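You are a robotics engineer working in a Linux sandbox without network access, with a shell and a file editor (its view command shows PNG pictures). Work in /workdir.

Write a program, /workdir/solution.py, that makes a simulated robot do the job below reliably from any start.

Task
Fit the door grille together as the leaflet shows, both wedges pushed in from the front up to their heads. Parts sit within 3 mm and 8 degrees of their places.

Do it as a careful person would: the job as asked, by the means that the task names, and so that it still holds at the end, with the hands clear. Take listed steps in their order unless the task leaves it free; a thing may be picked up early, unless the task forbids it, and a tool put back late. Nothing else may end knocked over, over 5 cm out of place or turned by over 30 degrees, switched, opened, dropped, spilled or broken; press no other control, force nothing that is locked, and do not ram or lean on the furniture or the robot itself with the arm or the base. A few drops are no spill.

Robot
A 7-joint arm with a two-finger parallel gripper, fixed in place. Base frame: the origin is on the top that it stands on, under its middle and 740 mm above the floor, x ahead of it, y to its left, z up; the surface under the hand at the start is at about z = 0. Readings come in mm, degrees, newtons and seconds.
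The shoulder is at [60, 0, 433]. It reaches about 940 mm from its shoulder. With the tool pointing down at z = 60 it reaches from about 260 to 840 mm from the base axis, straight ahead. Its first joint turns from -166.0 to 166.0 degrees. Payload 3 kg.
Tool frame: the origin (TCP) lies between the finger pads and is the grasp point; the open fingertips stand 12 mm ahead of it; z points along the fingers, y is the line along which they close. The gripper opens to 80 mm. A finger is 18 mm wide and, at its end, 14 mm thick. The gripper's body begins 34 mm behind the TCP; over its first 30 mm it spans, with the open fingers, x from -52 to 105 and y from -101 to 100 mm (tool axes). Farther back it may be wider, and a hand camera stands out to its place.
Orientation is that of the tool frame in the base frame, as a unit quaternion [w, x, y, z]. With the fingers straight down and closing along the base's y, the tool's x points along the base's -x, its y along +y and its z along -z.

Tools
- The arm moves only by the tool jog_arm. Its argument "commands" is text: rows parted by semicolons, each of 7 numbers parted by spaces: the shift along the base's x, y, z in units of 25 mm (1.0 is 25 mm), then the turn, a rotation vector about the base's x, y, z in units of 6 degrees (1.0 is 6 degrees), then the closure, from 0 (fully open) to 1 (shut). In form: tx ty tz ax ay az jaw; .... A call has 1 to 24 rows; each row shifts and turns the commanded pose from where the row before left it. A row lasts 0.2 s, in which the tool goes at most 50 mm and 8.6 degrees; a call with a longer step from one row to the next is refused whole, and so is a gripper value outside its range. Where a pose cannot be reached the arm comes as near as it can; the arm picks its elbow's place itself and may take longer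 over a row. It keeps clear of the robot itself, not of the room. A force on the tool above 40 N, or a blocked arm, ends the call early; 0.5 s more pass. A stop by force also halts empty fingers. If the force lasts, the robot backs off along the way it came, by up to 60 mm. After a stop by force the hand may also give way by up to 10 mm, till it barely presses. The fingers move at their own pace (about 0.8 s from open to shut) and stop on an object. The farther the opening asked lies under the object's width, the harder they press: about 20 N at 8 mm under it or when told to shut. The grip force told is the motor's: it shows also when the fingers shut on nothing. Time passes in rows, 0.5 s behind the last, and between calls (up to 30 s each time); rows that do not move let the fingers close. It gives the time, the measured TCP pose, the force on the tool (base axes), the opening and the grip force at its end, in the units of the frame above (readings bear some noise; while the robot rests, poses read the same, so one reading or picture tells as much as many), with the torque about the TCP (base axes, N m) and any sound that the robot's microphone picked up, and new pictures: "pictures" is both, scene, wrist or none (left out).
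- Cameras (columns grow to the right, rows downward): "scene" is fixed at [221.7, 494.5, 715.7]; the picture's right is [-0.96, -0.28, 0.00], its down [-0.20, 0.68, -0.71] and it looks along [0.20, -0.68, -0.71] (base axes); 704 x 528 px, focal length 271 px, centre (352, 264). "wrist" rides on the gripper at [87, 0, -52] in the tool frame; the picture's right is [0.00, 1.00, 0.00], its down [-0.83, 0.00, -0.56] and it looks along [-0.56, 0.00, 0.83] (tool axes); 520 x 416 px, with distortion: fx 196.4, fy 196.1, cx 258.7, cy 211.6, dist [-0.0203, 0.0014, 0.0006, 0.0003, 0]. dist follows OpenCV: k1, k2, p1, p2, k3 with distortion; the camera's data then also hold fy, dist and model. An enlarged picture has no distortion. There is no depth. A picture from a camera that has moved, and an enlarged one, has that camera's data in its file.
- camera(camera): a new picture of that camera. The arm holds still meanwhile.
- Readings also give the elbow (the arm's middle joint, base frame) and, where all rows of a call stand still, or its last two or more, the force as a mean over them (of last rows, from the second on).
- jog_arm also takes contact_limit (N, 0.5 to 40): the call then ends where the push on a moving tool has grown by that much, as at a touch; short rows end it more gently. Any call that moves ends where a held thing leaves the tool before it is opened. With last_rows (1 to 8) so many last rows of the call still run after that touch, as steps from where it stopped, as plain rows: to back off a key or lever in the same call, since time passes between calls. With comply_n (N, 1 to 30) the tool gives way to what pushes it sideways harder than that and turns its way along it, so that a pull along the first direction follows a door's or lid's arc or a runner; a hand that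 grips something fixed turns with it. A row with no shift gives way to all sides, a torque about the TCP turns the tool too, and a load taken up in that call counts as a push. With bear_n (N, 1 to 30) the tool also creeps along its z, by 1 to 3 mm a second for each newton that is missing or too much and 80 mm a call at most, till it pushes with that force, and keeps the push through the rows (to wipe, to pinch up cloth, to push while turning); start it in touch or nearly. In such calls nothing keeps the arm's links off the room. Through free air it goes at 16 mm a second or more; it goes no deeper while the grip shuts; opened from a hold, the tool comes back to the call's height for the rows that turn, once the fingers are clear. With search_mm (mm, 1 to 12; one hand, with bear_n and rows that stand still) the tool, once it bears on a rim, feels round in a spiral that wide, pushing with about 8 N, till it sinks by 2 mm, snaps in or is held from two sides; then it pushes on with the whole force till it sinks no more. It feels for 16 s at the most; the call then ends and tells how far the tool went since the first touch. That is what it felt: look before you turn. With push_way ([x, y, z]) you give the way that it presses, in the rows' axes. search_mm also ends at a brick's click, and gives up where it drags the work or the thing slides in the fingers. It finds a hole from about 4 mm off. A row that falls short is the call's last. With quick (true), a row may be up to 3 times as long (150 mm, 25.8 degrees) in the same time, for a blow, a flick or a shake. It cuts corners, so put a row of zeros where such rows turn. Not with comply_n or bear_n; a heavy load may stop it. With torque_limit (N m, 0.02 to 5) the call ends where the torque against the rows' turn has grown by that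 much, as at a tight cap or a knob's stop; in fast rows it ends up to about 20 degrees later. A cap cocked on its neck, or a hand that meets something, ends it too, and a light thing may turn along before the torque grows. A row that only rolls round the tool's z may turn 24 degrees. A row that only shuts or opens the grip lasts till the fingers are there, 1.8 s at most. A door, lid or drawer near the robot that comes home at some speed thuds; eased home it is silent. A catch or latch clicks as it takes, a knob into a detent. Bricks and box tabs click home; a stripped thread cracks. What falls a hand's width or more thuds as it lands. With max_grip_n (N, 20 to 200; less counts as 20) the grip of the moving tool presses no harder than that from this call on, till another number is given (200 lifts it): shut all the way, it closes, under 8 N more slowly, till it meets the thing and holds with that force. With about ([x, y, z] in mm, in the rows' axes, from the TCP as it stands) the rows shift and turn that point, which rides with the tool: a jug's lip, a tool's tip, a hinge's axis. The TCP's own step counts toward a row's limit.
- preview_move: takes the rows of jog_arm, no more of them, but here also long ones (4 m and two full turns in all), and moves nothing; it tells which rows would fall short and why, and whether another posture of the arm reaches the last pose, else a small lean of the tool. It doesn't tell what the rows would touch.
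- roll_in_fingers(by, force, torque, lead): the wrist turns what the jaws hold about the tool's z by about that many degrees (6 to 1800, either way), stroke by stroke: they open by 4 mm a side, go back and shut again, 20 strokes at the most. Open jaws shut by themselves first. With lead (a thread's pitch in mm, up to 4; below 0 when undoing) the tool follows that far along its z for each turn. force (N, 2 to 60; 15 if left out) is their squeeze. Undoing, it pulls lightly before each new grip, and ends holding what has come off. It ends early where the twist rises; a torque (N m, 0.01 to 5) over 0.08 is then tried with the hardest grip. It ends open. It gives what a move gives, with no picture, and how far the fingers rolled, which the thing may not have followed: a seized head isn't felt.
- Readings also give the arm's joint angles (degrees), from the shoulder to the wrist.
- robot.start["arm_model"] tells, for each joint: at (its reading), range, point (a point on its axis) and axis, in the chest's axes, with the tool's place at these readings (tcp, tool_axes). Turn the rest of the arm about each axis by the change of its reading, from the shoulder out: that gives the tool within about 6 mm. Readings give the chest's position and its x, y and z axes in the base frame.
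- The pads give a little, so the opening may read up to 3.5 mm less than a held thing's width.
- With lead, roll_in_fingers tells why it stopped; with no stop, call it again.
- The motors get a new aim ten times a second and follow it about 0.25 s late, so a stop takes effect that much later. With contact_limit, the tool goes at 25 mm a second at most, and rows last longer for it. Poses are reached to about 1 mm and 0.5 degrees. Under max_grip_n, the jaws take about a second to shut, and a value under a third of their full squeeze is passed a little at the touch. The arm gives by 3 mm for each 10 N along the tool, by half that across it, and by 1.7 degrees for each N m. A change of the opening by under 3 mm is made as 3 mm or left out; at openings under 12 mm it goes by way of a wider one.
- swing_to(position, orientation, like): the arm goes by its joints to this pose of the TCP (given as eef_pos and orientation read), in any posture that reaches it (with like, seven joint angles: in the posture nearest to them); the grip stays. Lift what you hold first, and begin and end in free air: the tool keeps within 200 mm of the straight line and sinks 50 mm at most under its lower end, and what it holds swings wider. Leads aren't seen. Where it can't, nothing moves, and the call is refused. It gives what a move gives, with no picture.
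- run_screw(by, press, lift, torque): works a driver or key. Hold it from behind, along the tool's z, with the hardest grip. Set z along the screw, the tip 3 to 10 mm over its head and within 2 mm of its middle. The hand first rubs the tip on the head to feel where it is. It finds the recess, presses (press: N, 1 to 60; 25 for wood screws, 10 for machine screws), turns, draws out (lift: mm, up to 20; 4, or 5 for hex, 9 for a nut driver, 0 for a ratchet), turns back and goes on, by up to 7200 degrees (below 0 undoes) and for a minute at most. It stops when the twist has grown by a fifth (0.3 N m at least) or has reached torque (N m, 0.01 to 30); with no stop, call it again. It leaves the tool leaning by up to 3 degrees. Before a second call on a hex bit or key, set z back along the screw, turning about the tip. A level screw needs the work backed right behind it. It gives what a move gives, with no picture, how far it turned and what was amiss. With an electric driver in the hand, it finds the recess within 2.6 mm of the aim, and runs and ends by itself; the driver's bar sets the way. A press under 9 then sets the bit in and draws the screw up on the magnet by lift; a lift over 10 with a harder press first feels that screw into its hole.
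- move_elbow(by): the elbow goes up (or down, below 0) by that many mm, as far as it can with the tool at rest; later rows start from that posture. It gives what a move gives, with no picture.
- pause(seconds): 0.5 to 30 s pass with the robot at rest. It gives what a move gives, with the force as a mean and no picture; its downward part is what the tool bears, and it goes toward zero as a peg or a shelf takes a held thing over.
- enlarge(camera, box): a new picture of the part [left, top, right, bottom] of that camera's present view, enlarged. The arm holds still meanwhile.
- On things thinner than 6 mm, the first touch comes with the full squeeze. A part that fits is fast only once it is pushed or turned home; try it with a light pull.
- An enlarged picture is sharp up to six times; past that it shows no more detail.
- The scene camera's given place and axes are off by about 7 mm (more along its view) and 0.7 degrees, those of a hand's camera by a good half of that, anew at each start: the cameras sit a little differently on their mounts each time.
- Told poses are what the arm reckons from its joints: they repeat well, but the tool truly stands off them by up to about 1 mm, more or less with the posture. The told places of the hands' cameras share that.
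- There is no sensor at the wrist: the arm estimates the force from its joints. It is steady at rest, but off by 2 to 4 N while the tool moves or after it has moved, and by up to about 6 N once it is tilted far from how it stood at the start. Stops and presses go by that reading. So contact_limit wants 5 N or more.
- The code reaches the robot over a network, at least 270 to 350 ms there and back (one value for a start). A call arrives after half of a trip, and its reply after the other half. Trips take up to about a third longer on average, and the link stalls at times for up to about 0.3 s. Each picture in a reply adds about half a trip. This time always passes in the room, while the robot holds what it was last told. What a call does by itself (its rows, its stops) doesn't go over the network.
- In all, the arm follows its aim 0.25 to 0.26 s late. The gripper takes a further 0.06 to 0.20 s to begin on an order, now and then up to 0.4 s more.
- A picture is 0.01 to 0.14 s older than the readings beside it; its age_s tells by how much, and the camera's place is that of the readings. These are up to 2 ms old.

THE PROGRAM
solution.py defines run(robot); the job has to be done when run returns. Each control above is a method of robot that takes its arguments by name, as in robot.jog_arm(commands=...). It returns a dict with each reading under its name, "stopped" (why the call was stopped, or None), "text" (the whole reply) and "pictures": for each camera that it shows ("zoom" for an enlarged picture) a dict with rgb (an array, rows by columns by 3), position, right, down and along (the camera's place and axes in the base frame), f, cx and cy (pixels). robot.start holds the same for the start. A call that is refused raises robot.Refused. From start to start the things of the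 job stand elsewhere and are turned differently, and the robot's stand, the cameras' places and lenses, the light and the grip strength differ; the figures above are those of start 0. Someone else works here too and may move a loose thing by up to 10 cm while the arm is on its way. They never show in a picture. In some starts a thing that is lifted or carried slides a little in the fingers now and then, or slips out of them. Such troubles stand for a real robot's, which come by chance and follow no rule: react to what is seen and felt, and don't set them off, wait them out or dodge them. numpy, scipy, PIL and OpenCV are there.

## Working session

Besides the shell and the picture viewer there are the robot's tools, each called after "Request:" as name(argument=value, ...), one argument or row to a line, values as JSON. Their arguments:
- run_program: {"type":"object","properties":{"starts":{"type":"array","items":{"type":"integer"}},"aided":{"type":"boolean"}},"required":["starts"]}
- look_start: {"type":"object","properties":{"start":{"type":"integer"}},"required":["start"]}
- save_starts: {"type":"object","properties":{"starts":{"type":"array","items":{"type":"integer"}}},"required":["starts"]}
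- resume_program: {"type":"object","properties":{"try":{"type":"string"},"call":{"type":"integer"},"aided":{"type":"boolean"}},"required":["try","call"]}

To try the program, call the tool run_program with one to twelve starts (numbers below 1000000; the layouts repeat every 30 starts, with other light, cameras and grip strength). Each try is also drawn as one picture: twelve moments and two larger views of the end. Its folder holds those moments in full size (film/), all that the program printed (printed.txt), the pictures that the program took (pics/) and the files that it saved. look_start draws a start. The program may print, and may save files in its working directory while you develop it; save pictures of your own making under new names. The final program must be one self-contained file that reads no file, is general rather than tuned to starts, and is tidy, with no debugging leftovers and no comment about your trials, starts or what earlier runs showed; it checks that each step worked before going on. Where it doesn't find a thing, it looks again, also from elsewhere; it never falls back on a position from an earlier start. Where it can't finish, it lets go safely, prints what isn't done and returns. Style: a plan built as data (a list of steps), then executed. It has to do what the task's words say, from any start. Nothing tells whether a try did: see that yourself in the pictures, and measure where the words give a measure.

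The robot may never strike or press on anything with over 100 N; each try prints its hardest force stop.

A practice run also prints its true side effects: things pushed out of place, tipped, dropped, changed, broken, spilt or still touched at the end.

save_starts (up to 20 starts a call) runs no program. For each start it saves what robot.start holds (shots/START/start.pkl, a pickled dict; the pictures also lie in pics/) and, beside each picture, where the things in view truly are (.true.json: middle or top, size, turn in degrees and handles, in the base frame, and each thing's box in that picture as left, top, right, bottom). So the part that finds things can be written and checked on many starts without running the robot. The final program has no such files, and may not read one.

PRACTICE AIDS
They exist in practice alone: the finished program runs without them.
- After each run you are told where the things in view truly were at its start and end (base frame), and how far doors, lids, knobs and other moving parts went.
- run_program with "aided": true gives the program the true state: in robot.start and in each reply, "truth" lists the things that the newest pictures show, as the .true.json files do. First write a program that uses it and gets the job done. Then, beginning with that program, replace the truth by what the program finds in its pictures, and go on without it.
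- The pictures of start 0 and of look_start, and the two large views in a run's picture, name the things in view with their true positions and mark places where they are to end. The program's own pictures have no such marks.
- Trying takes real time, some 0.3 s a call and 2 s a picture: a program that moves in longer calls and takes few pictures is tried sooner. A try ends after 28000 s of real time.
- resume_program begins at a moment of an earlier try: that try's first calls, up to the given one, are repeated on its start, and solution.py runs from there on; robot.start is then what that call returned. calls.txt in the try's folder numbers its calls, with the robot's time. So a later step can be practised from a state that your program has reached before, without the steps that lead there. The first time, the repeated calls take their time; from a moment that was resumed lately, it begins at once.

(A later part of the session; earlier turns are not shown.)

```bash
cd /workdir; wc -l src/*.py; cat src/a_geom.py src/b_shapes.py
```

```text
   178 src/a_geom.py
    97 src/b_shapes.py
   263 src/c_vision.py
   153 src/d_kin.py
   135 src/e_arm.py
   193 src/f_find.py
   198 src/g_kinds.py
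   427 src/h_bench.py
   239 src/i_choose.py
   363 src/j_job.py
  2246 total
import math
from collections import Counter, namedtuple
from contextlib import suppress
from copy import copy
from dataclasses import dataclass, field, replace
from functools import cache, cached_property
from itertools import cycle, islice, pairwise, product, zip_longest

import cv2
import numpy as np
from scipy import ndimage
from scipy.spatial import ConvexHull, cKDTree
from scipy.spatial.transform import Rotation

# ---------------------------------------------------------------------------
# Rigid poses: 4 x 4 matrices, millimetres and degrees
# ---------------------------------------------------------------------------

X, Y, Z = np.eye(3)


def shift(x=0.0, y=0.0, z=0.0):
    T = np.eye(4)
    T[:3, 3] = x, y, z
    return T


def turn(axis, degrees=1.0):
    T = np.eye(4)
    T[:3, :3] = Rotation.from_rotvec(np.asarray(axis, float) * degrees, degrees=True).as_matrix()
    return T


def inv(T):
    out = np.eye(4)
    out[:3, :3] = T[:3, :3].T
    out[:3, 3] = -T[:3, :3].T @ T[:3, 3]
    return out


def apply(T, points):
    return np.asarray(points, float) @ T[:3, :3].T + T[:3, 3]


def both_ways(*values):
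    return [sign * value for value in values for sign in (1, -1)]


def unit(v):
    return v / np.maximum(np.linalg.norm(v, axis=-1, keepdims=True), 1e-9)


def twist(T):
    """A pose as six numbers: its shift and its rotation vector."""
    return np.r_[T[:3, 3], Rotation.from_matrix(T[:3, :3]).as_rotvec(degrees=True)]


def untwist(six):
    return shift(*six[:3]) @ turn(six[3:])


def yaw_of(T):
    return math.degrees(math.atan2(T[1, 0], T[0, 0]))


def way_between(a, b):
    """The shift and the rotation vector, in the base's axes, that take pose a to pose b."""
    return np.r_[(b - a)[:3, 3], Rotation.from_matrix(b[:3, :3] @ a[:3, :3].T).as_rotvec(degrees=True)]


def apart(a, b):
    """How many millimetres and degrees lie between two poses."""
    return np.linalg.norm(way_between(a, b).reshape(2, 3), axis=1)


def angle(a, b):
    return math.degrees(math.acos(np.clip(unit(a) @ unit(b), -1, 1)))


# ---------------------------------------------------------------------------
# Shapes: edges to match with pictures, convex pieces that hide and block
# ---------------------------------------------------------------------------

def rect(sx, sy, z, x=0.0, y=0.0):
    return [(x + i * sx / 2, y + j * sy / 2, z) for i, j in ((1, -1), (1, 1), (-1, 1), (-1, -1))]


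def circle(d, z, x=0.0, y=0.0, n=24):
    a = np.arange(n) * 2 * np.pi / n
    return np.c_[x + d / 2 * np.cos(a), y + d / 2 * np.sin(a), np.full(n, z)]


Piece = namedtuple("Piece", "corners planes paint")


class Shape:
    """A rigid body, put together from lofted pieces and from outlines on their faces."""

    def __init__(self):
        self.edges = np.zeros((0, 4, 3))    # start, end and the normals of the two faces
        self.pieces = []                    # convex, each of one paint
        self.skin = np.zeros((0, 2, 3))     # point and normal
        self.paint = np.zeros(0, int)       # colour class of each skin point

    def _add_edges(self, *columns):
        edges = np.stack(np.broadcast_arrays(*columns), -2).reshape(-1, 4, 3)
        self.edges = np.concatenate([self.edges, edges])

    def loft(self, rings, paint, at=np.eye(4), edged=True):
        """Joins cross sections, each listed anticlockwise, from the bottom up."""
        rings = apply(at, np.array(rings, float))
        after = np.roll(rings, -1, 1)
        side = unit(np.cross(after[1:] - rings[:-1], rings[1:] - after[:-1]))
        caps = [sign * unit(np.cross(rings[i], after[i]).sum(0)) for i, sign in ((0, -1), (-1, 1))]
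        caps = [np.broadcast_to(c, rings[:1].shape) for c in caps]
        faces = np.concatenate([caps[0], side, caps[1]])
        if edged:
            self._add_edges(rings[:-1], rings[1:], np.roll(side, 1, 1), side)
            self._add_edges(rings, after, faces[:-1], faces[1:])
        for low, high in pairwise(rings):
            if abs((high - low).mean(0) @ caps[1][0, 0]) > 0.2:
                corners = np.concatenate([low, high])
                self.pieces.append(Piece(corners, np.unique(ConvexHull(corners).equations.round(4), axis=0), paint))
        middles = rings.mean(1, keepdims=True) + 0 * rings
        lower = np.concatenate([middles[:1], rings])
        upper = np.concatenate([rings, middles[-1:]])
        self._add_skin(lower, upper, faces, paint)
        return self

    def _add_skin(self, lower, upper, normals, paint):
        quads = np.stack([lower, np.roll(lower, -1, 1), upper, np.roll(upper, -1, 1)], 2).reshape(-1, 4, 3)
        area = np.linalg.norm(np.cross(quads[:, 3] - quads[:, 0], quads[:, 2] - quads[:, 1]), axis=1) / 2
        which = np.searchsorted(np.cumsum(area), np.arange(4, area.sum(), 8))
        u, v = (0.1 + 0.8 * ((np.arange(len(which)) * k) % 1)[:, None] for k in (0.7549, 0.5698))
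        q = quads[which]
        points = (q[:, 0] * (1 - u) + q[:, 1] * u) * (1 - v) + (q[:, 2] * (1 - u) + q[:, 3] * u) * v
        self.skin = np.concatenate([self.skin, np.stack([points, normals.reshape(-1, 3)[which]], 1)])
        self.paint = np.r_[self.paint, np.full(len(which), paint)]

    def box(self, sx, sy, z0, z1, paint, x=0.0, y=0.0, **how):
        return self.loft([rect(sx, sy, z0, x, y), rect(sx, sy, z1, x, y)], paint, **how)

    def turned(self, profile, paint, **how):
        """A body of revolution from its (diameter, height) profile."""
        return self.loft([circle(d, z) for d, z in profile], paint, **how)

    def outline(self, points, normal, at=np.eye(4)):
        """The rim of a hole in a flat face."""
        points, normal = apply(at, points), at[:3, :3] @ normal
        self._add_edges(points, np.roll(points, -1, 0), normal, normal * (1 + 1e-3))
        return self

    def contains(self, points):
        return np.any([(points @ planes[:, :3].T + planes[:, 3]).max(-1) < 0 for _, planes, _ in self.pieces], 0)

    @cached_property
    def corners(self):
        return np.concatenate([piece.corners for piece in self.pieces])

    @cached_property
    def bounds(self):
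        return np.array([self.corners.min(0), self.corners.max(0)])

    @cached_property
    def middle(self):
        return self.bounds.mean(0)

    @cached_property
    def spheres(self):
        """Middle and radius of a ball around each piece."""
        return np.array([(*c.mean(0), np.linalg.norm(c - c.mean(0), axis=1).max()) for c, *_ in self.pieces])

    @cached_property
    def cloud(self):
        """Points spread over the surface, with the outermost corners among them."""
        spacing = 5 if np.ptp(self.bounds, axis=0).max() < 350 else 12
        points = np.concatenate([self.corners[ConvexHull(self.corners).vertices], self.corners, self.skin[:, 0]])
        return points[np.unique(np.round(points / spacing), axis=0, return_index=True)[1]]


# ---------------------------------------------------------------------------
# The kit. Each shape stands on its origin; the grille's front is the frame's -y
# ---------------------------------------------------------------------------

TABLE, WOOD, DARK, GREY, COPPER, BRASS, PAPER = range(7)
POST, PITCH = 102, 50                       # from the grille's middle to a post, and from picket to picket
BAR, LEDGE, SHOULDER, POST_TOP = 34, 113.4, 161.2, 194    # heights on the frame
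RAIL = 8                                    # thickness of a rail


def frame_shape():
    shape = Shape().box(305.6, 70, -0.8, 9.6, WOOD).box(235.7, 27.9, 9.6, BAR, DARK)
    for side in (-1, 1):
        x = side * POST
        shape.box(11.9, 23.8, 9.6, 25.8, COPPER, x=side * 123.9)
        shape.loft([rect(sx, sy, z, x) for sx, sy, z in (
            (17.1, 17.1, BAR), (17.1, 17.1, LEDGE), (13.5, 13.5, LEDGE), (13.5, 13.5, SHOULDER),
            (13.6, 7.9, SHOULDER), (13.6, 7.9, 187), (5, 3, POST_TOP))], DARK)
        for face in (-1, 1):
            slot = [(x + dx, face * 3.95, z) for dx, z in ((-3, 168.1), (3, 168.1), (3, 181.2), (-3, 181.2))]
            shape.outline(slot, face * Y)
    for k in (-1, 0, 1):
        shape.outline(circle(10.5, BAR, k * PITCH), Z)
    return shape


def rail_shape(width, post_hole, slots, paint):
    shape = Shape().box(236, width, 0, RAIL, paint)
    for z, normal in ((0, -Z), (RAIL, Z)):
        for k in (-1, 1):
            shape.outline(rect(15.5, post_hole, z, k * POST), normal)
        for k in (-1, 0, 1):
            shape.outline(circle(11.5, z, k * PITCH), normal)
        for k in slots:
            shape.outline(rect(11, 7, z, k * PITCH), normal)
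    return shape


def picket_shape(paint):
    peg = [(8, 0), (10, 1.5), (10, 22)]
    return Shape().turned(peg, paint).turned([(10, 101.6), (10, 166), (2.6, 174)], paint)


def ring_shape():
    upright = shift(z=25.8) @ turn(X, 90)
    shape = Shape().turned([(35.3, -4.1), (37.3, -3.1), (37.3, 3.1), (35.3, 4.1)], COPPER, at=upright)
    hollow = np.linalg.norm(shape.skin[:, 0, ::2] - (0, 25.8), axis=1) < 15
    shape.skin, shape.paint = shape.skin[~hollow], shape.paint[~hollow]
    for face in (-1, 1):
        shape.outline(circle(28.6, face * 4.1), face * Z, upright)
    return shape.box(18, 9.5, 7, 10, COPPER).loft([rect(8, 4, 0), rect(10, 6, 1.5), rect(10, 6, 7)], COPPER)


def wedge_shape():
    tongue = [rect(width, top - bottom, y, 0, -(top + bottom) / 2)
              for width, bottom, top, y in ((4.9, 0, 11.8, -5.3), (4.9, 0, 8, 20), (2, 1, 6, 25))]
    return Shape().box(12, 19.7, 0, 19, BRASS, y=-15.15).loft(tongue, BRASS, at=turn(X, -90))


def ball_shape():
    ball = [(21.6 * math.cos(a), 31.5 + 10.8 * math.sin(a)) for a in np.radians([*range(-60, 90, 15), 87])]
    return Shape().turned([(19, 0), (19, 18), (14.5, 18), *ball], BRASS)


def pads_shape():
    """The edges of the open finger tips that show best from the wrist, in the tool frame."""
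    shape = Shape()
    for side in (-1, 1):
        shape.box(10, 6, -3, 7, DARK, y=side * 45, edged=False)
        for edge in (((8.75, 43, 9.67), (8.75, 51, 9.67)), ((8.75, 49.43, 8), (8.75, 49.43, -4)),
                     ((-8.75, 42, -5.5), (-8.75, 47, -5.5))):
            shape.outline(np.multiply(edge, (1, side, 1)), X)
    return shape


FRAME = frame_shape()
PADS = pads_shape()
RACK = Shape().box(149.5, 36, 0, 30, WOOD).box(190, 22, 0, 3, DARK)
TRAY = Shape().box(120, 90, 0, 14, WOOD).box(160, 22, 0, 3, DARK)
REST = Shape().box(158, 15.5, 0, 6, WOOD).box(12, 105, 0, 12, WOOD, x=-85).box(12, 105, 0, 12, WOOD, x=85)
LEAFLET = Shape().loft([rect(420, 3, 0, y=-95), rect(420, 3, 265, y=53.5)], PAPER)
TWISTED = (picket_shape(DARK).box(11.9, 11.9, 22, 28, DARK).box(11.9, 11.9, 94, 101.6, DARK)
           .turned([(14, 28), (14, 94)], DARK, edged=False))
BEADED = picket_shape(GREY).turned([(15.9, 22), (15.9, 25.5), (11.9, 31), (11.9, 52.5), (20.9, 58.4), (20.9, 63.6),
                                    (11.9, 70.8), (11.9, 93.3), (15.9, 97.6), (15.9, 101.6)], GREY)
SLOTTED = rail_shape(24, 15.5, (-1.5, -0.5, 0.5, 1.5), GREY)
CAP = rail_shape(28, 9.3, (), DARK)
RING = ring_shape()
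WEDGE = wedge_shape()
BALL = ball_shape()
BUD = Shape().turned([(19, 0), (19, 18), (15.3, 18), (10.5, 23.6), (15.7, 25.7), (19, 27), (17.8, 33), (10.2, 40.8),
                      (4, 44)], GREY)
STAND = (Shape().box(347, 347, 72, 100, DARK, x=-21.5, y=38.5).turned([(230, 0), (230, 72)], DARK)
         .turned([(190, 100), (190, 150), (130, 240), (130, 500)], PAPER, at=shift(45)))
BODY = Shape().turned([(190, 150), (190, 620)], PAPER, at=shift(45))     # the robot keeps its swings well off itself
```

```bash
cd /workdir; cat src/c_vision.py src/d_kin.py
```

```text
# ---------------------------------------------------------------------------
# Pictures and the fitting of shapes to them
# ---------------------------------------------------------------------------

PIXEL_ORIGIN = 0.5
EDGE_CONTRAST = 0.06
TABLE_LIKE = ((0.5, 0.09, 0.09), (0.4, 0.04, 0.05), (0.4, 0.025, 0.035))    # ever closer bounds on its colour
HUES = np.array([0, 1, 2, 2, 3, 4, 2])      # paints of one hue differ in brightness alone
COLOURS = np.array([                        # mean and spread of each paint's colour, relative to the table's
    [(-0.05, 0.00, 0.005), (0.22, 0.022, 0.030)],
    [(-0.29, 0.115, -0.045), (0.22, 0.040, 0.060)],
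    [(-0.53, -0.035, 0.135), (0.20, 0.030, 0.040)],
    [(-0.28, -0.030, 0.100), (0.28, 0.030, 0.038)],
    [(-0.38, 0.29, 0.00), (0.25, 0.080, 0.100)],
    [(-0.15, 0.14, -0.27), (0.35, 0.050, 0.105)],
    [(0.12, -0.04, 0.10), (0.17, 0.030, 0.035)]], np.float32)


def paint_odds(colours):
    colours = colours.clip((-0.7, -0.06, -0.32), (1, 0.3, 0.15)).astype(np.float32)
    likeness = np.array([np.exp(-0.5 * (((colours - mean) / spread) ** 2).sum(2)) for mean, spread in COLOURS])
    rivals = np.tensordot(HUES[:, None] != HUES, likeness, 1)
    return (likeness / (likeness + rivals + 0.03)).astype(np.float16)


@dataclass(eq=False)
class Thing:
    """A shape at a pose. slack is how far the pose may be off, along and about the axes of pivot."""
    name: str
    shape: Shape
    pose: np.ndarray
    slack: tuple = (0, 0, 0, 0, 0, 0)
    pivot: np.ndarray = field(default_factory=lambda: np.eye(4))

    @property
    def middle(self):
        return apply(self.pose, self.shape.middle)

    @property
    def corners(self):
        return apply(self.pose, self.shape.corners)

    @property
    def cloud(self):
        return apply(self.pose, self.shape.cloud)


@dataclass(eq=False)
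class Mount:
    """How a camera truly sits, in the axes of its told place, and in what colour it shows the table."""
    slack: tuple
    pose: np.ndarray = field(default_factory=lambda: np.eye(4))
    table_colour: np.ndarray = None
    pivot: np.ndarray = field(default_factory=lambda: np.eye(4))


class View:
    """A picture, freed from distortion, with its camera. hand lists what of the robot is in view."""

    def __init__(self, picture, mount, hand=()):
        rgb = np.ascontiguousarray(picture["rgb"])
        self.f = np.array([picture["f"], picture.get("fy", picture["f"])], float)
        self.c = np.array([picture["cx"], picture["cy"]], float) - PIXEL_ORIGIN
        if picture.get("dist") is not None:
            K = np.array([[self.f[0], 0, self.c[0]], [0, self.f[1], self.c[1]], [0, 0, 1]])
            rgb = cv2.undistort(rgb, K, np.array(picture["dist"], float))
        self.rgb, self.mount, self.hand = rgb, mount, list(hand)
        self.scenery = None                 # in a picture from close by: the things that are known to cover the table
        self.size = np.array(rgb.shape[1::-1])
        self.told = shift(*picture["position"])
        self.told[:3, :3] = Rotation.from_matrix(
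            np.array([picture["right"], picture["down"], picture["along"]], float).T).as_matrix()
        self.tone = np.log(cv2.GaussianBlur(rgb.astype(np.float32), (0, 0), 0.8) + 25)

    @property
    def pose(self):
        return self.told @ self.mount.pose

    @property
    def colours(self):
        """Brightness, redness and blueness of each pixel."""
        red, green, blue = np.log(cv2.GaussianBlur(self.rgb.astype(np.float32), (0, 0), 0.8) + 10).transpose(2, 0, 1)
        return np.dstack([(red + green + blue) / 3, red - green, blue - green])

    def lights(self, colours):
        """What the bare table tells of the light: its brightness and, from close by, the tint of the hand's shadow."""
        colours = colours[4::8, 4::8]
        table = (np.abs(colours) < TABLE_LIKE[-1]).all(2)
        yield np.median(colours[table, 0]) * X if table.mean() > 0.1 else 0
        if self.scenery:
            tint, free = 0, self.unexplained(self.scenery)[4::8, 4::8]
            for reach in TABLE_LIKE:
                table = free * (np.abs(colours - tint) < reach).all(2)
                tint = (cv2.GaussianBlur(table[..., None] * colours, (0, 0), 8)
                        / (cv2.GaussianBlur(table, (0, 0), 8)[..., None] + 0.03))
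            yield cv2.resize(tint, tuple(self.size))

    @cached_property
    def paints(self):
        """For each paint a picture that tells, from 0 to 1, how well each pixel suits it."""
        colours = self.colours - self.mount.table_colour
        return np.max([paint_odds(colours - light) for light in self.lights(colours)], 0)

    def index(self, points):
        """Row and column of the pixel that shows each point; those out of sight get the picture's border."""
        camera = np.c_[np.diag([*self.f, 0])[:, :2], [*self.c + 0.5, 1]] @ inv(self.pose)[:3]
        u, v, depth = np.tensordot(camera[:, :3].astype(np.float32), points.astype(np.float32), (1, -1)) + (
            camera[:, 3].astype(np.float32).reshape(3, *[1] * (points.ndim - 1)))
        depth = depth.clip(1e-3)
        return (v / depth).clip(0, self.size[1] - 1).astype(int), (u / depth).clip(0, self.size[0] - 1).astype(int)

    def cover(self, things, paint=None):
        """For each pixel, how high a point must lie to show over these things.

        The hand and the picture's border cover everything, and so do pieces that look like a paint."""
        layers = []
        for thing in [*things, *self.hand]:
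            for piece in thing.shape.pieces:
                corners = apply(thing.pose, piece.corners)
                pixels, depth = self.project(corners)
                opaque = thing in self.hand or (paint is not None and HUES[piece.paint] == HUES[paint])
                if depth.min() > 5:
                    layers.append((1e4 if opaque else corners[:, 2].max(), pixels.round().astype(np.int32)))
        heights = np.pad(np.full(self.size[::-1] - 4, -1e4, np.float32), 2, constant_values=1e4)
        for height, pixels in sorted(layers, key=lambda layer: layer[0]):
            cv2.fillConvexPoly(heights, cv2.convexHull(pixels), height - 0.5)
        return heights

    def unexplained(self, things):
        """A mask of the pixels that show none of these things."""
        return (self.cover(things) < -1).astype(np.float32)

    def project(self, points):
        local = apply(inv(self.pose), points)
        depth = np.maximum(local[..., 2:], 1e-3)
        return local[..., :2] / depth * self.f + self.c, depth[..., 0]

    def shows(self, pixels, margin=3):
        return ((pixels >= margin) & (pixels <= self.size - 1 - margin)).all(-1)

    def box_around(self, points):
        """The part of the picture to enlarge for these points, or None where they fill most of it."""
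        pixels = self.project(points)[0].clip(0, self.size)
        share = max(((np.ptp(pixels, axis=0) + 16) / self.size).max(), 1 / 6)
        if share > 0.8:
            return None
        corner = ((pixels.min(0) + pixels.max(0) - share * self.size) / 2).clip(0, (1 - share) * self.size)
        return [round(v) for v in (*corner, *(corner + share * self.size))]

    def on_plane(self, pixels, z):
        rays = np.concatenate([(pixels - self.c) / self.f, np.ones_like(pixels[..., :1])], -1) @ self.pose[:3, :3].T
        return self.pose[:3, 3] + rays * ((z - self.pose[2, 3]) / np.minimum(rays[..., 2:], -1e-3))

    def hidden(self, points, things):
        """Which points have a piece of one of these things between them and the camera."""
        out = np.zeros(len(points), bool)
        for thing in [*things, *self.hand]:
            back = inv(thing.pose)
            eye, ends = apply(back, self.pose[:3, 3]), apply(back, points)
            to_pieces, radii = thing.shape.spheres[:, :3] - eye, thing.shape.spheres[:, 3]
            grazed = (to_pieces ** 2).sum(1) - (unit(ends - eye) @ to_pieces.T) ** 2 < radii ** 2
            for k in np.flatnonzero(grazed.any(0)):
                near, planes = np.flatnonzero(grazed[:, k] & ~out), thing.shape.pieces[k].planes
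                start = planes[:, :3] @ eye + planes[:, 3] + 0.3
                slope = (ends[near] - eye) @ planes[:, :3].T
                cut = -start / np.where(np.abs(slope) < 1e-9, 1e-9, slope)
                enter = np.where(slope < 0, cut, 0).max(1, initial=0)
                out[near] = enter < np.where(slope >= 0, cut, 1).min(1, initial=1)
        return out

    def contour(self, thing, others=(), spacing=5.0):
        """Evenly spread points on the edges of a thing that should show, with their directions.

        Both are in the thing's own frame; the third result tells which lie on its outline or round a hole."""
        a, b, n1, n2 = thing.shape.edges.transpose(1, 0, 2)
        to_eye = apply(inv(thing.pose), self.pose[:3, 3]) - a
        s1, s2 = (n1 * to_eye).sum(1), (n2 * to_eye).sum(1)
        bend = (n1 * n2).sum(1)
        rim = ((s1 > 0) != (s2 > 0)) | ((s1 > 0) & (bend > 1.0005))
        live = np.flatnonzero(rim | ((s1 > 0) & (bend < 0.87)))
        sight = unit(to_eye[live])
        length = np.linalg.norm(np.cross(b[live] - a[live], sight), axis=1)
        length *= self.f[0] / np.linalg.norm(to_eye[live] - (b[live] - a[live]) / 2, axis=1)
        ends = np.cumsum(length)
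        along = np.arange(spacing / 2, length.sum(), spacing)
        k = np.minimum(np.searchsorted(ends, along), len(live) - 1)
        part, k = 1 - (ends[k] - along) / length[k], live[k]
        points = a[k] + (b[k] - a[k]) * part[:, None]
        world = apply(thing.pose, points)
        keep = np.flatnonzero(self.shows(self.project(world)[0]))
        keep = keep[~self.hidden(world[keep], [thing, *others])]
        return points[keep], unit(b[k] - a[k])[keep], rim[k][keep]

    def across(self, points, directions):
        """Pixels of points on edges, and the picture's unit vectors across those edges."""
        pixels = self.project(points)[0]
        along = unit(self.project(points + 0.1 * directions)[0] - pixels)
        return pixels, along[:, ::-1] * (1, -1)

    def nearest_edges(self, pixels, normals, reach):
        """Looks along each normal for the best edge: its offset in pixels and its strength (0 to 1)."""
        n = int(np.clip(np.ceil(np.max(reach)), 2, 40))
        steps = np.arange(-n - 2, n + 3)
        line = pixels[:, None] + normals[:, None] * steps[:, None]
        beside = (normals[:, ::-1] * (1.5, -1.5))[:, None]
        profile = sum(cv2.remap(self.tone, (line + k * beside).astype(np.float32), None, cv2.INTER_LINEAR,
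                                borderMode=cv2.BORDER_REPLICATE) for k in (-1, 0, 1)) / 3
        slope = np.linalg.norm(profile[:, 2:] - profile[:, :-2], axis=2)
        left, mid, right = slope[:, :-2], slope[:, 1:-1], slope[:, 2:]
        offset = steps[2:-2] + 0.5 * (right - left) / np.maximum(2 * mid - left - right, 1e-6)
        strength = ((mid > left) & (mid >= right)) * mid ** 2 / (mid ** 2 + EDGE_CONTRAST ** 2)
        best = np.argmax(strength * np.exp(-2 * (offset / np.reshape(reach, (-1, 1))) ** 2), 1)
        rows = np.arange(len(best))
        return offset[rows, best].clip(-n, n), strength[rows, best]


def match(view, thing, others, reach_mm, spacing=5.0):
    """Pairs a thing's edges with a picture's: points, gradients, offsets (pixels) and weights."""
    points, directions, _ = view.contour(thing, others, spacing)
    if not len(points):
        return None
    points = apply(thing.pose, points)
    pixels, normals = view.across(points, directions @ thing.pose[:3, :3].T)
    local = apply(inv(view.pose), points)
    scale = view.f[0] / local[:, 2]
    reach = np.maximum(reach_mm * scale, 1.5)
    offset, strength = view.nearest_edges(pixels, normals, reach)
    gradient = np.c_[normals, -(normals * local[:, :2]).sum(1) / local[:, 2]] * scale[:, None]
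    weight = strength * np.maximum(1 - (offset / reach) ** 2, 0) ** 2
    return points, gradient @ view.pose[:3, :3].T, offset, weight


def jacobian(pose, points, gradient):
    """How the offsets change as a frame shifts along and turns about its own axes."""
    R = pose[:3, :3]
    return np.c_[gradient @ R, np.cross(points - pose[:3, 3], gradient) @ R * math.pi / 180]


def fit(things, views, others=(), mounts=(), reaches=(3, 2, 1.5, 1, 0.7, 0.5, 0.5), spacing=5.0):
    """Moves things, and the mounts given, within their slack until their edges lie on the pictures'."""
    free = [*things, *mounts]
    column = {id(item): 6 * i for i, item in enumerate(free)}
    origins = [item.pose @ item.pivot for item in free]
    stiffness = 1 / np.maximum(np.concatenate([item.slack for item in free]), 1e-4) ** 2
    for reach in reaches:
        H = np.diag(stiffness)
        g = -stiffness * np.concatenate([twist(inv(o) @ item.pose @ item.pivot) for o, item in zip(origins, free)])
        for view in views:
            for thing in things:
                found = match(view, thing, [t for t in (*things, *others) if t is not thing], reach, spacing)
                if found is None:
                    continue
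                points, gradient, offset, weight = found
                J = np.zeros((len(points), len(g)))
                J[:, column[id(thing)]:][:, :6] = jacobian(thing.pose @ thing.pivot, points, gradient)
                if view.mount in mounts:
                    J[:, column[id(view.mount)]:][:, :6] = -jacobian(view.pose @ view.mount.pivot, points, gradient)
                H += J.T @ (J * weight[:, None])
                g += J.T @ (offset * weight)
        for item, step in zip(free, np.linalg.solve(H, g).reshape(-1, 6)):
            item.pose = item.pose @ item.pivot @ untwist(step) @ inv(item.pivot)


# ---------------------------------------------------------------------------
# The arm's joints
# ---------------------------------------------------------------------------

DOWN = np.diag([-1.0, 1.0, -1.0, 1.0])      # fingers straight down, camera towards the base's -x
WRIST = np.array([(-125, 52), (-165, 55), (-215, 56)])      # balls round the arm: place on the tool's z, radius
FOREARM = np.array([(0, 0, 58), (0, 45, 62), (0, 85, 62), (-60, 85, 52), (-120, 75, 52), (-70, 10, 52),
                    (-170, 35, 62), (-230, 0, 66), (-300, 0, 66)])  # places along joints 5 and 6, radius


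class Chain:
    """Forward and inverse kinematics, with the upper arm and the forearm rolled as little as may be."""

    STIFF = np.array([0, 0, 4, 0, 1, 0, 0])

    def __init__(self, start):
        model = start["arm_model"]
        chest = shift(*start["chest position"])
        chest[:3, :3] = np.transpose(start["chest axes"])
        tool = shift(*model["tcp"])
        tool[:3, :3] = Rotation.from_matrix(np.transpose(model["tool_axes"])).as_matrix()
        self.tool = chest @ tool
        self.at = np.array(model["at"], float)
        self.points = apply(chest, model["point"])
        self.axes = unit(np.array(model["axis"], float) @ chest[:3, :3].T)
        self.cross = np.array([np.cross(np.eye(3), axis) for axis in self.axes])
        self.low, self.high = np.transpose(model["range"]) + [[8, 5, 8, 34, 8, 8, 10], [-8, -5, -8, -2, -8, -8, -10]]

    def forward(self, joints):
        """The tool's pose, and a point on each joint's axis with its direction."""
        change = np.radians(joints - self.at)[:, None, None]
        turns = np.eye(3) + np.sin(change) * self.cross + (1 - np.cos(change)) * (self.cross @ self.cross)
        T, step, points, axes = np.eye(4), np.eye(4), np.empty((7, 3)), np.empty((7, 3))
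        for i, (R, point, axis) in enumerate(zip(turns, self.points, self.axes)):
            points[i], axes[i] = T[:3, :3] @ point + T[:3, 3], T[:3, :3] @ axis
            step[:3, :3], step[:3, 3] = R, point - R @ point
            T = T @ step
        return T @ self.tool, points, axes

    def solve(self, pose, near=None):
        """Joint angles that reach a pose, or None. With near, the solution next to that posture."""
        if near is None:
            wrist = apply(pose, [0, 0, -200]) - self.points[0]
            joints = np.array([math.degrees(math.atan2(wrist[1], wrist[0])), 15, 0, 120, 0, 45, 0])
            left = inv(self.forward(joints)[0]) @ pose
            joints[6] = math.degrees(math.atan2(left[1, 0] - left[0, 1], left[0, 0] + left[1, 1]))
        else:
            joints = np.array(near, float)
        for _ in range(30):
            tool, points, axes = self.forward(joints)
            miss = np.r_[(pose - tool)[:3, 3] / 300, Rotation.from_matrix((pose @ tool.T)[:3, :3]
                         - np.outer(pose[:3, 3], tool[:3, 3])).as_rotvec()]
            J = np.c_[np.cross(axes, tool[:3, 3] - points) / 300, axes].T
            u, gains, v = np.linalg.svd(J)
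            step = np.degrees((miss @ u * gains / (gains ** 2 + 1e-4)) @ v[:6])
            step -= v[6] * (v[6] @ (self.STIFF * (joints + step))) / (v[6] @ (self.STIFF * v[6]) + 0.2)
            if np.abs(miss).max() < 2e-4 and np.abs(step).max() < 0.3:
                if near is None:
                    joints[6] = (joints[6] - self.low[6] + 20) % 360 + self.low[6] - 20
                return joints if ((joints >= self.low) & (joints <= self.high)).all() else None
            joints += step * min(1, 30 / np.abs(step).max())
        return None


@cache
def hand_boxes(opening):
    """The hand as boxes in the tool frame: lower and upper corners."""
    w = opening / 2
    fingers = [[(-9, w, -7), (9, w + 14.5, 12)], [(-10.5, w, -20), (10.5, w + 20, -7)],
               [(-11, w, -34), (11, w + 26, -20)]]
    mirrored = [[(low[0], -high[1], low[2]), (high[0], -low[1], high[2])] for low, high in fingers]
    body = [[(-23, -104, -100), (23, 104, -32)], [(-31, -100, -102), (31, 100, -55)],
            [(-53, -28, -92), (0, 28, -47)], [(87, -21, -80), (112, 21, -39)],
            [(69, -21, -90), (100, 21, -51)], [(0, -12, -108), (90, 12, -66)], [(-26, -95, -145), (26, 95, -100)]]
    return np.array(fingers + mirrored + body, float)


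def hand_shape(opening):
    shape = Shape()
    for low, high in hand_boxes(opening)[:7]:
        shape.box(*(high - low + 1)[:2], low[2], high[2] + 0.5, DARK, *((high + low) / 2)[:2], edged=False)
    return shape


def box_gaps(columns, boxes):
    """For each box, how far it stays from the nearest of some points, given as columns (40 mm at most)."""
    low, high = boxes.transpose(1, 2, 0)[..., None].astype(np.float32, order="C")
    columns = columns.compress(((columns > low.min(1) - 40) & (columns < high.max(1) + 40)).all(0), 1)
    outside = np.abs(columns[:, None] - (low + high) / 2) - (high - low) / 2
    return (np.sqrt((np.maximum(outside, 0) ** 2).sum(0)) + np.minimum(outside.max(0), 0)).min(1, initial=40)


def between(a, b, spacing):
    """Poses along the straight way from a to b."""
    way = way_between(a, b)
    count = math.ceil((apart(a, b) * (1, 2)).max() / spacing) + 1
    return [shift(*(a[:3, 3] + k * way[:3])) @ turn(way[3:], k) @ shift(*-a[:3, 3]) @ a
            for k in np.linspace(0, 1, count)]


class Room:
    """Everything the arm has to keep off: points on things, and planes such as the table top."""

    LEAST = np.array([0.5, 0.5, 1.0])       # gaps that the fingers, the hand's body and a load must keep

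    def __init__(self, chain, cloud, planes):
        self.chain, self.cloud, self.tree, self.planes = chain, cloud, cKDTree(cloud), np.array(planes, float)
        self.columns = np.vstack([cloud.T, np.ones(len(cloud))]).astype(np.float32, order="C")

    def box_gaps(self, pose, boxes):
        normals, offsets = self.planes[:, :3], self.planes[:, 3]
        to_planes = (apply(pose, boxes.mean(1)) @ normals.T + offsets
                     - (boxes[:, 1] - boxes[:, 0]) / 2 @ np.abs(normals @ pose[:3, :3]).T)
        return np.minimum(box_gaps(inv(pose)[:3].astype(np.float32) @ self.columns, boxes), to_planes.min(1))

    def gaps(self, pose, opening, load=None):
        """How far the fingers, the hand's body and a load, given in the tool frame, stay from everything."""
        hand = self.box_gaps(pose, hand_boxes(opening))
        carried = 40 if load is None else self.box_gaps(pose @ load.pose, load.shape.bounds[None])[0]
        return np.array([hand[:6].min(), hand[6:].min(), carried])

    def links_gap(self, joints):
        """How far the wrist and the forearm stay from everything. A straight wrist may be rolled any way."""
        tool, points, axes = self.chain.forward(joints)
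        centres = np.concatenate([apply(tool, WRIST[:, :1] * Z), points[4] + FOREARM[:, :2] @ axes[4:6]])
        room = np.c_[self.tree.query(centres)[0], centres @ self.planes[:, :3].T + self.planes[:, 3]]
        doubt = FOREARM[:, 1] / 2 * max(0, 1 - abs(joints[5]) / 25)
        return (room.min(1) - np.r_[WRIST[:, 1], FOREARM[:, 2] + doubt]).min()

    def toll(self, poses, opening, load=None, least=LEAST, joints=None):
        """How awkward it is to pass through these poses in straight lines: infinite where it can't be done."""
        if any((self.gaps(pose, opening, load) < least).any() for pose in poses):
            return math.inf
        passed = [pose for a, b in pairwise([poses[0], *poses]) for pose in between(a, b, 12)[1:]]
        gaps, bend = np.min([self.gaps(pose, opening, load) for pose in (poses[0], *passed)], 0), 0.0
        if (gaps < least).any():
            return math.inf
        for pose in poses:
            before, joints = joints, self.chain.solve(pose, joints)
            if joints is None or (gap := self.links_gap(joints)) < 0:
                return math.inf
            bend = max(bend, abs(joints[4]) - 50, 2 * abs(joints[2]) - 50, 60 - 4 * gap,
                       0 if before is None else 2 * np.abs(joints - before).max() - 50)
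        return ((3, 14) - gaps[:2]).clip(0) @ (0.3, 0.2) + ((1, 4) - gaps[:2]).clip(0) @ (6, 2) + bend / 15

    def swing_is_free(self, first, last, opening, load=None, leeway=0):
        """Whether the joints can go straight from one posture to the other."""
        path = np.linspace(first, last, int((np.abs(last - first) * (4, 4, 4, 4, 2, 2, 1)).max() / 9) + 2)
        margins = 16 - leeway + 14 * np.sin(np.linspace(0, np.pi, len(path))) * min(1, len(path) / 12)
        return all(self.gaps(self.chain.forward(joints)[0], opening, load).min() >= margin
                   and self.links_gap(joints) >= 5 - leeway for joints, margin in zip(path, margins))
```

```bash
cd /workdir; cat src/e_arm.py
```

```text
# ---------------------------------------------------------------------------
# Moving the arm and taking pictures
# ---------------------------------------------------------------------------

EMPTY = 2.0                                 # an opening under which the fingers hold nothing


class Setback(Exception):
    """A move or a check went wrong; the step has to be looked at anew."""


class Slip(Setback):
    def __init__(self):
        super().__init__("it has left the fingers")


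class Blocked(Setback):
    def __init__(self):
        super().__init__("the arm was stopped on its way")


class Arm:
    """The robot's calls in terms of poses. aim is the commanded pose, pose the measured one."""

    def __init__(self, robot):
        self.robot, self.chain = robot, Chain(robot.start)
        self.mount = Mount((4, 4, 4, 0.5, 0.5, 0.5))
        self.opening = 80.0
        self.note(robot.start)
        self.aim = self.pose
        self.lens = View(robot.start["pictures"]["wrist"], self.mount)
        self.camera_readings = [twist(inv(self.pose) @ self.lens.told)]

    @property
    def camera(self):
        """The wrist camera's told place in the tool frame."""
        return untwist(np.median(self.camera_readings, 0))

    @property
    def span(self):
        """How far the fingers stand apart."""
        return max(self.opening, self.width)

    @property
    def lag(self):
        """Where the aim lies as seen from the measured pose; it stays about the same while the arm goes on."""
        return inv(self.pose) @ self.aim

    def note(self, reply):
        """Takes over a reply's readings; tells whether the call ran to its end."""
        self.pose = shift(*reply["eef_pos"])
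        self.pose[:3, :3] = Rotation.from_quat(np.roll(reply["orientation"], -1)).as_matrix()
        self.joints, self.width = np.array(reply["joint angles"], float), reply["grip_width"]
        self.force = np.array(reply["ft_force"], float)
        if reply["stopped"]:
            self.aim = self.pose
            if "left the tool" in reply["stopped"]:
                raise Slip()
        return not reply["stopped"]

    def rows(self, steps):
        return ";".join(" ".join(f"{v:.5f}" for v in (*step[:3] / 25, *step[3:] / 6, 1 - self.opening / 80))
                        for step in steps)

    def jog(self, steps, **options):
        return all(self.note(self.robot.jog_arm(commands=self.rows(steps[i:i + 24]), pictures="none", **options))
                   for i in range(0, len(steps), 24))

    def line(self, *goals, pace=25.0, **options):
        """Goes straight from pose to pose, pace mm a row; tells whether it got there unhindered."""
        steps = []
        for goal in goals:
            count = max(1, math.ceil((apart(self.aim, goal) / (pace, 5)).max()))
            steps += [way_between(self.aim, goal) / count] * count
            self.aim = goal
        return self.jog(steps, **options)

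    def wipe(self, way, force):
        """Goes a level way while bearing down with a force."""
        self.line(shift(*way) @ self.aim, pace=max(4, np.linalg.norm(way) / 23), bear_n=force, push_way=[0, 0, -1],
                  contact_limit=2 * force)
        self.aim = self.pose

    def reaches(self, *goals):
        """Whether the robot itself expects to get through these poses."""
        steps = [way_between(a, b) for a, b in pairwise([self.aim, *goals])]
        return "fall short" not in self.robot.preview_move(commands=self.rows(steps))["text"]

    def swing(self, last):
        """Goes by the joints to a posture, or along the same way by short straight lines."""
        goal = self.chain.forward(last)[0]
        quaternion = np.roll(Rotation.from_matrix(goal[:3, :3]).as_quat(), 1)
        try:
            reply = self.robot.swing_to(position=goal[:3, 3].tolist(), orientation=quaternion.tolist(),
                                        like=last.tolist())
        except self.robot.Refused:
            postures = np.linspace(self.joints, last, 2 + int(np.abs(last - self.joints).max() / 10))
            return self.line(*(self.chain.forward(joints)[0] for joints in postures[1:]))
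        self.aim = goal
        return self.note(reply)

    def jaws(self, opening):
        if opening != self.opening:
            self.opening = float(opening)
            self.jog([np.zeros(6)])

    def wait(self):
        self.note(self.robot.pause(seconds=1.5))

    def view(self, points=None):
        """A picture from the wrist, enlarged to the part that shows these points if that gains anything."""
        box = None
        if points is not None:
            self.lens.told = self.pose @ self.camera
            box = self.lens.box_around(points)
        reply = self.robot.camera(camera="wrist") if box is None else self.robot.enlarge(camera="wrist", box=box)
        view = View(reply["pictures"]["wrist" if box is None else "zoom"], self.mount)
        self.camera_readings.append(twist(inv(self.pose) @ view.told))
        self.pose = view.told @ inv(self.camera)
        view.hand = [Thing("hand", hand_shape(self.width), self.pose)]
        return view

    def pad_views(self):
        """Pictures of the open finger tips, with the camera placed in the tool frame."""
        views = [self.view(apply(self.pose, piece.corners * (2, 1, 2))) for piece in PADS.pieces]
        for view in views:
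            view.told, view.hand = self.camera, []
        return views

    def facing(self, point, distance, yaw, tilt):
        """The tool pose from which the wrist camera looks at a point."""
        pose = turn(Z, yaw) @ turn(Y, tilt) @ DOWN
        return shift(*(point - apply(pose @ self.camera, Z * distance))) @ pose
```

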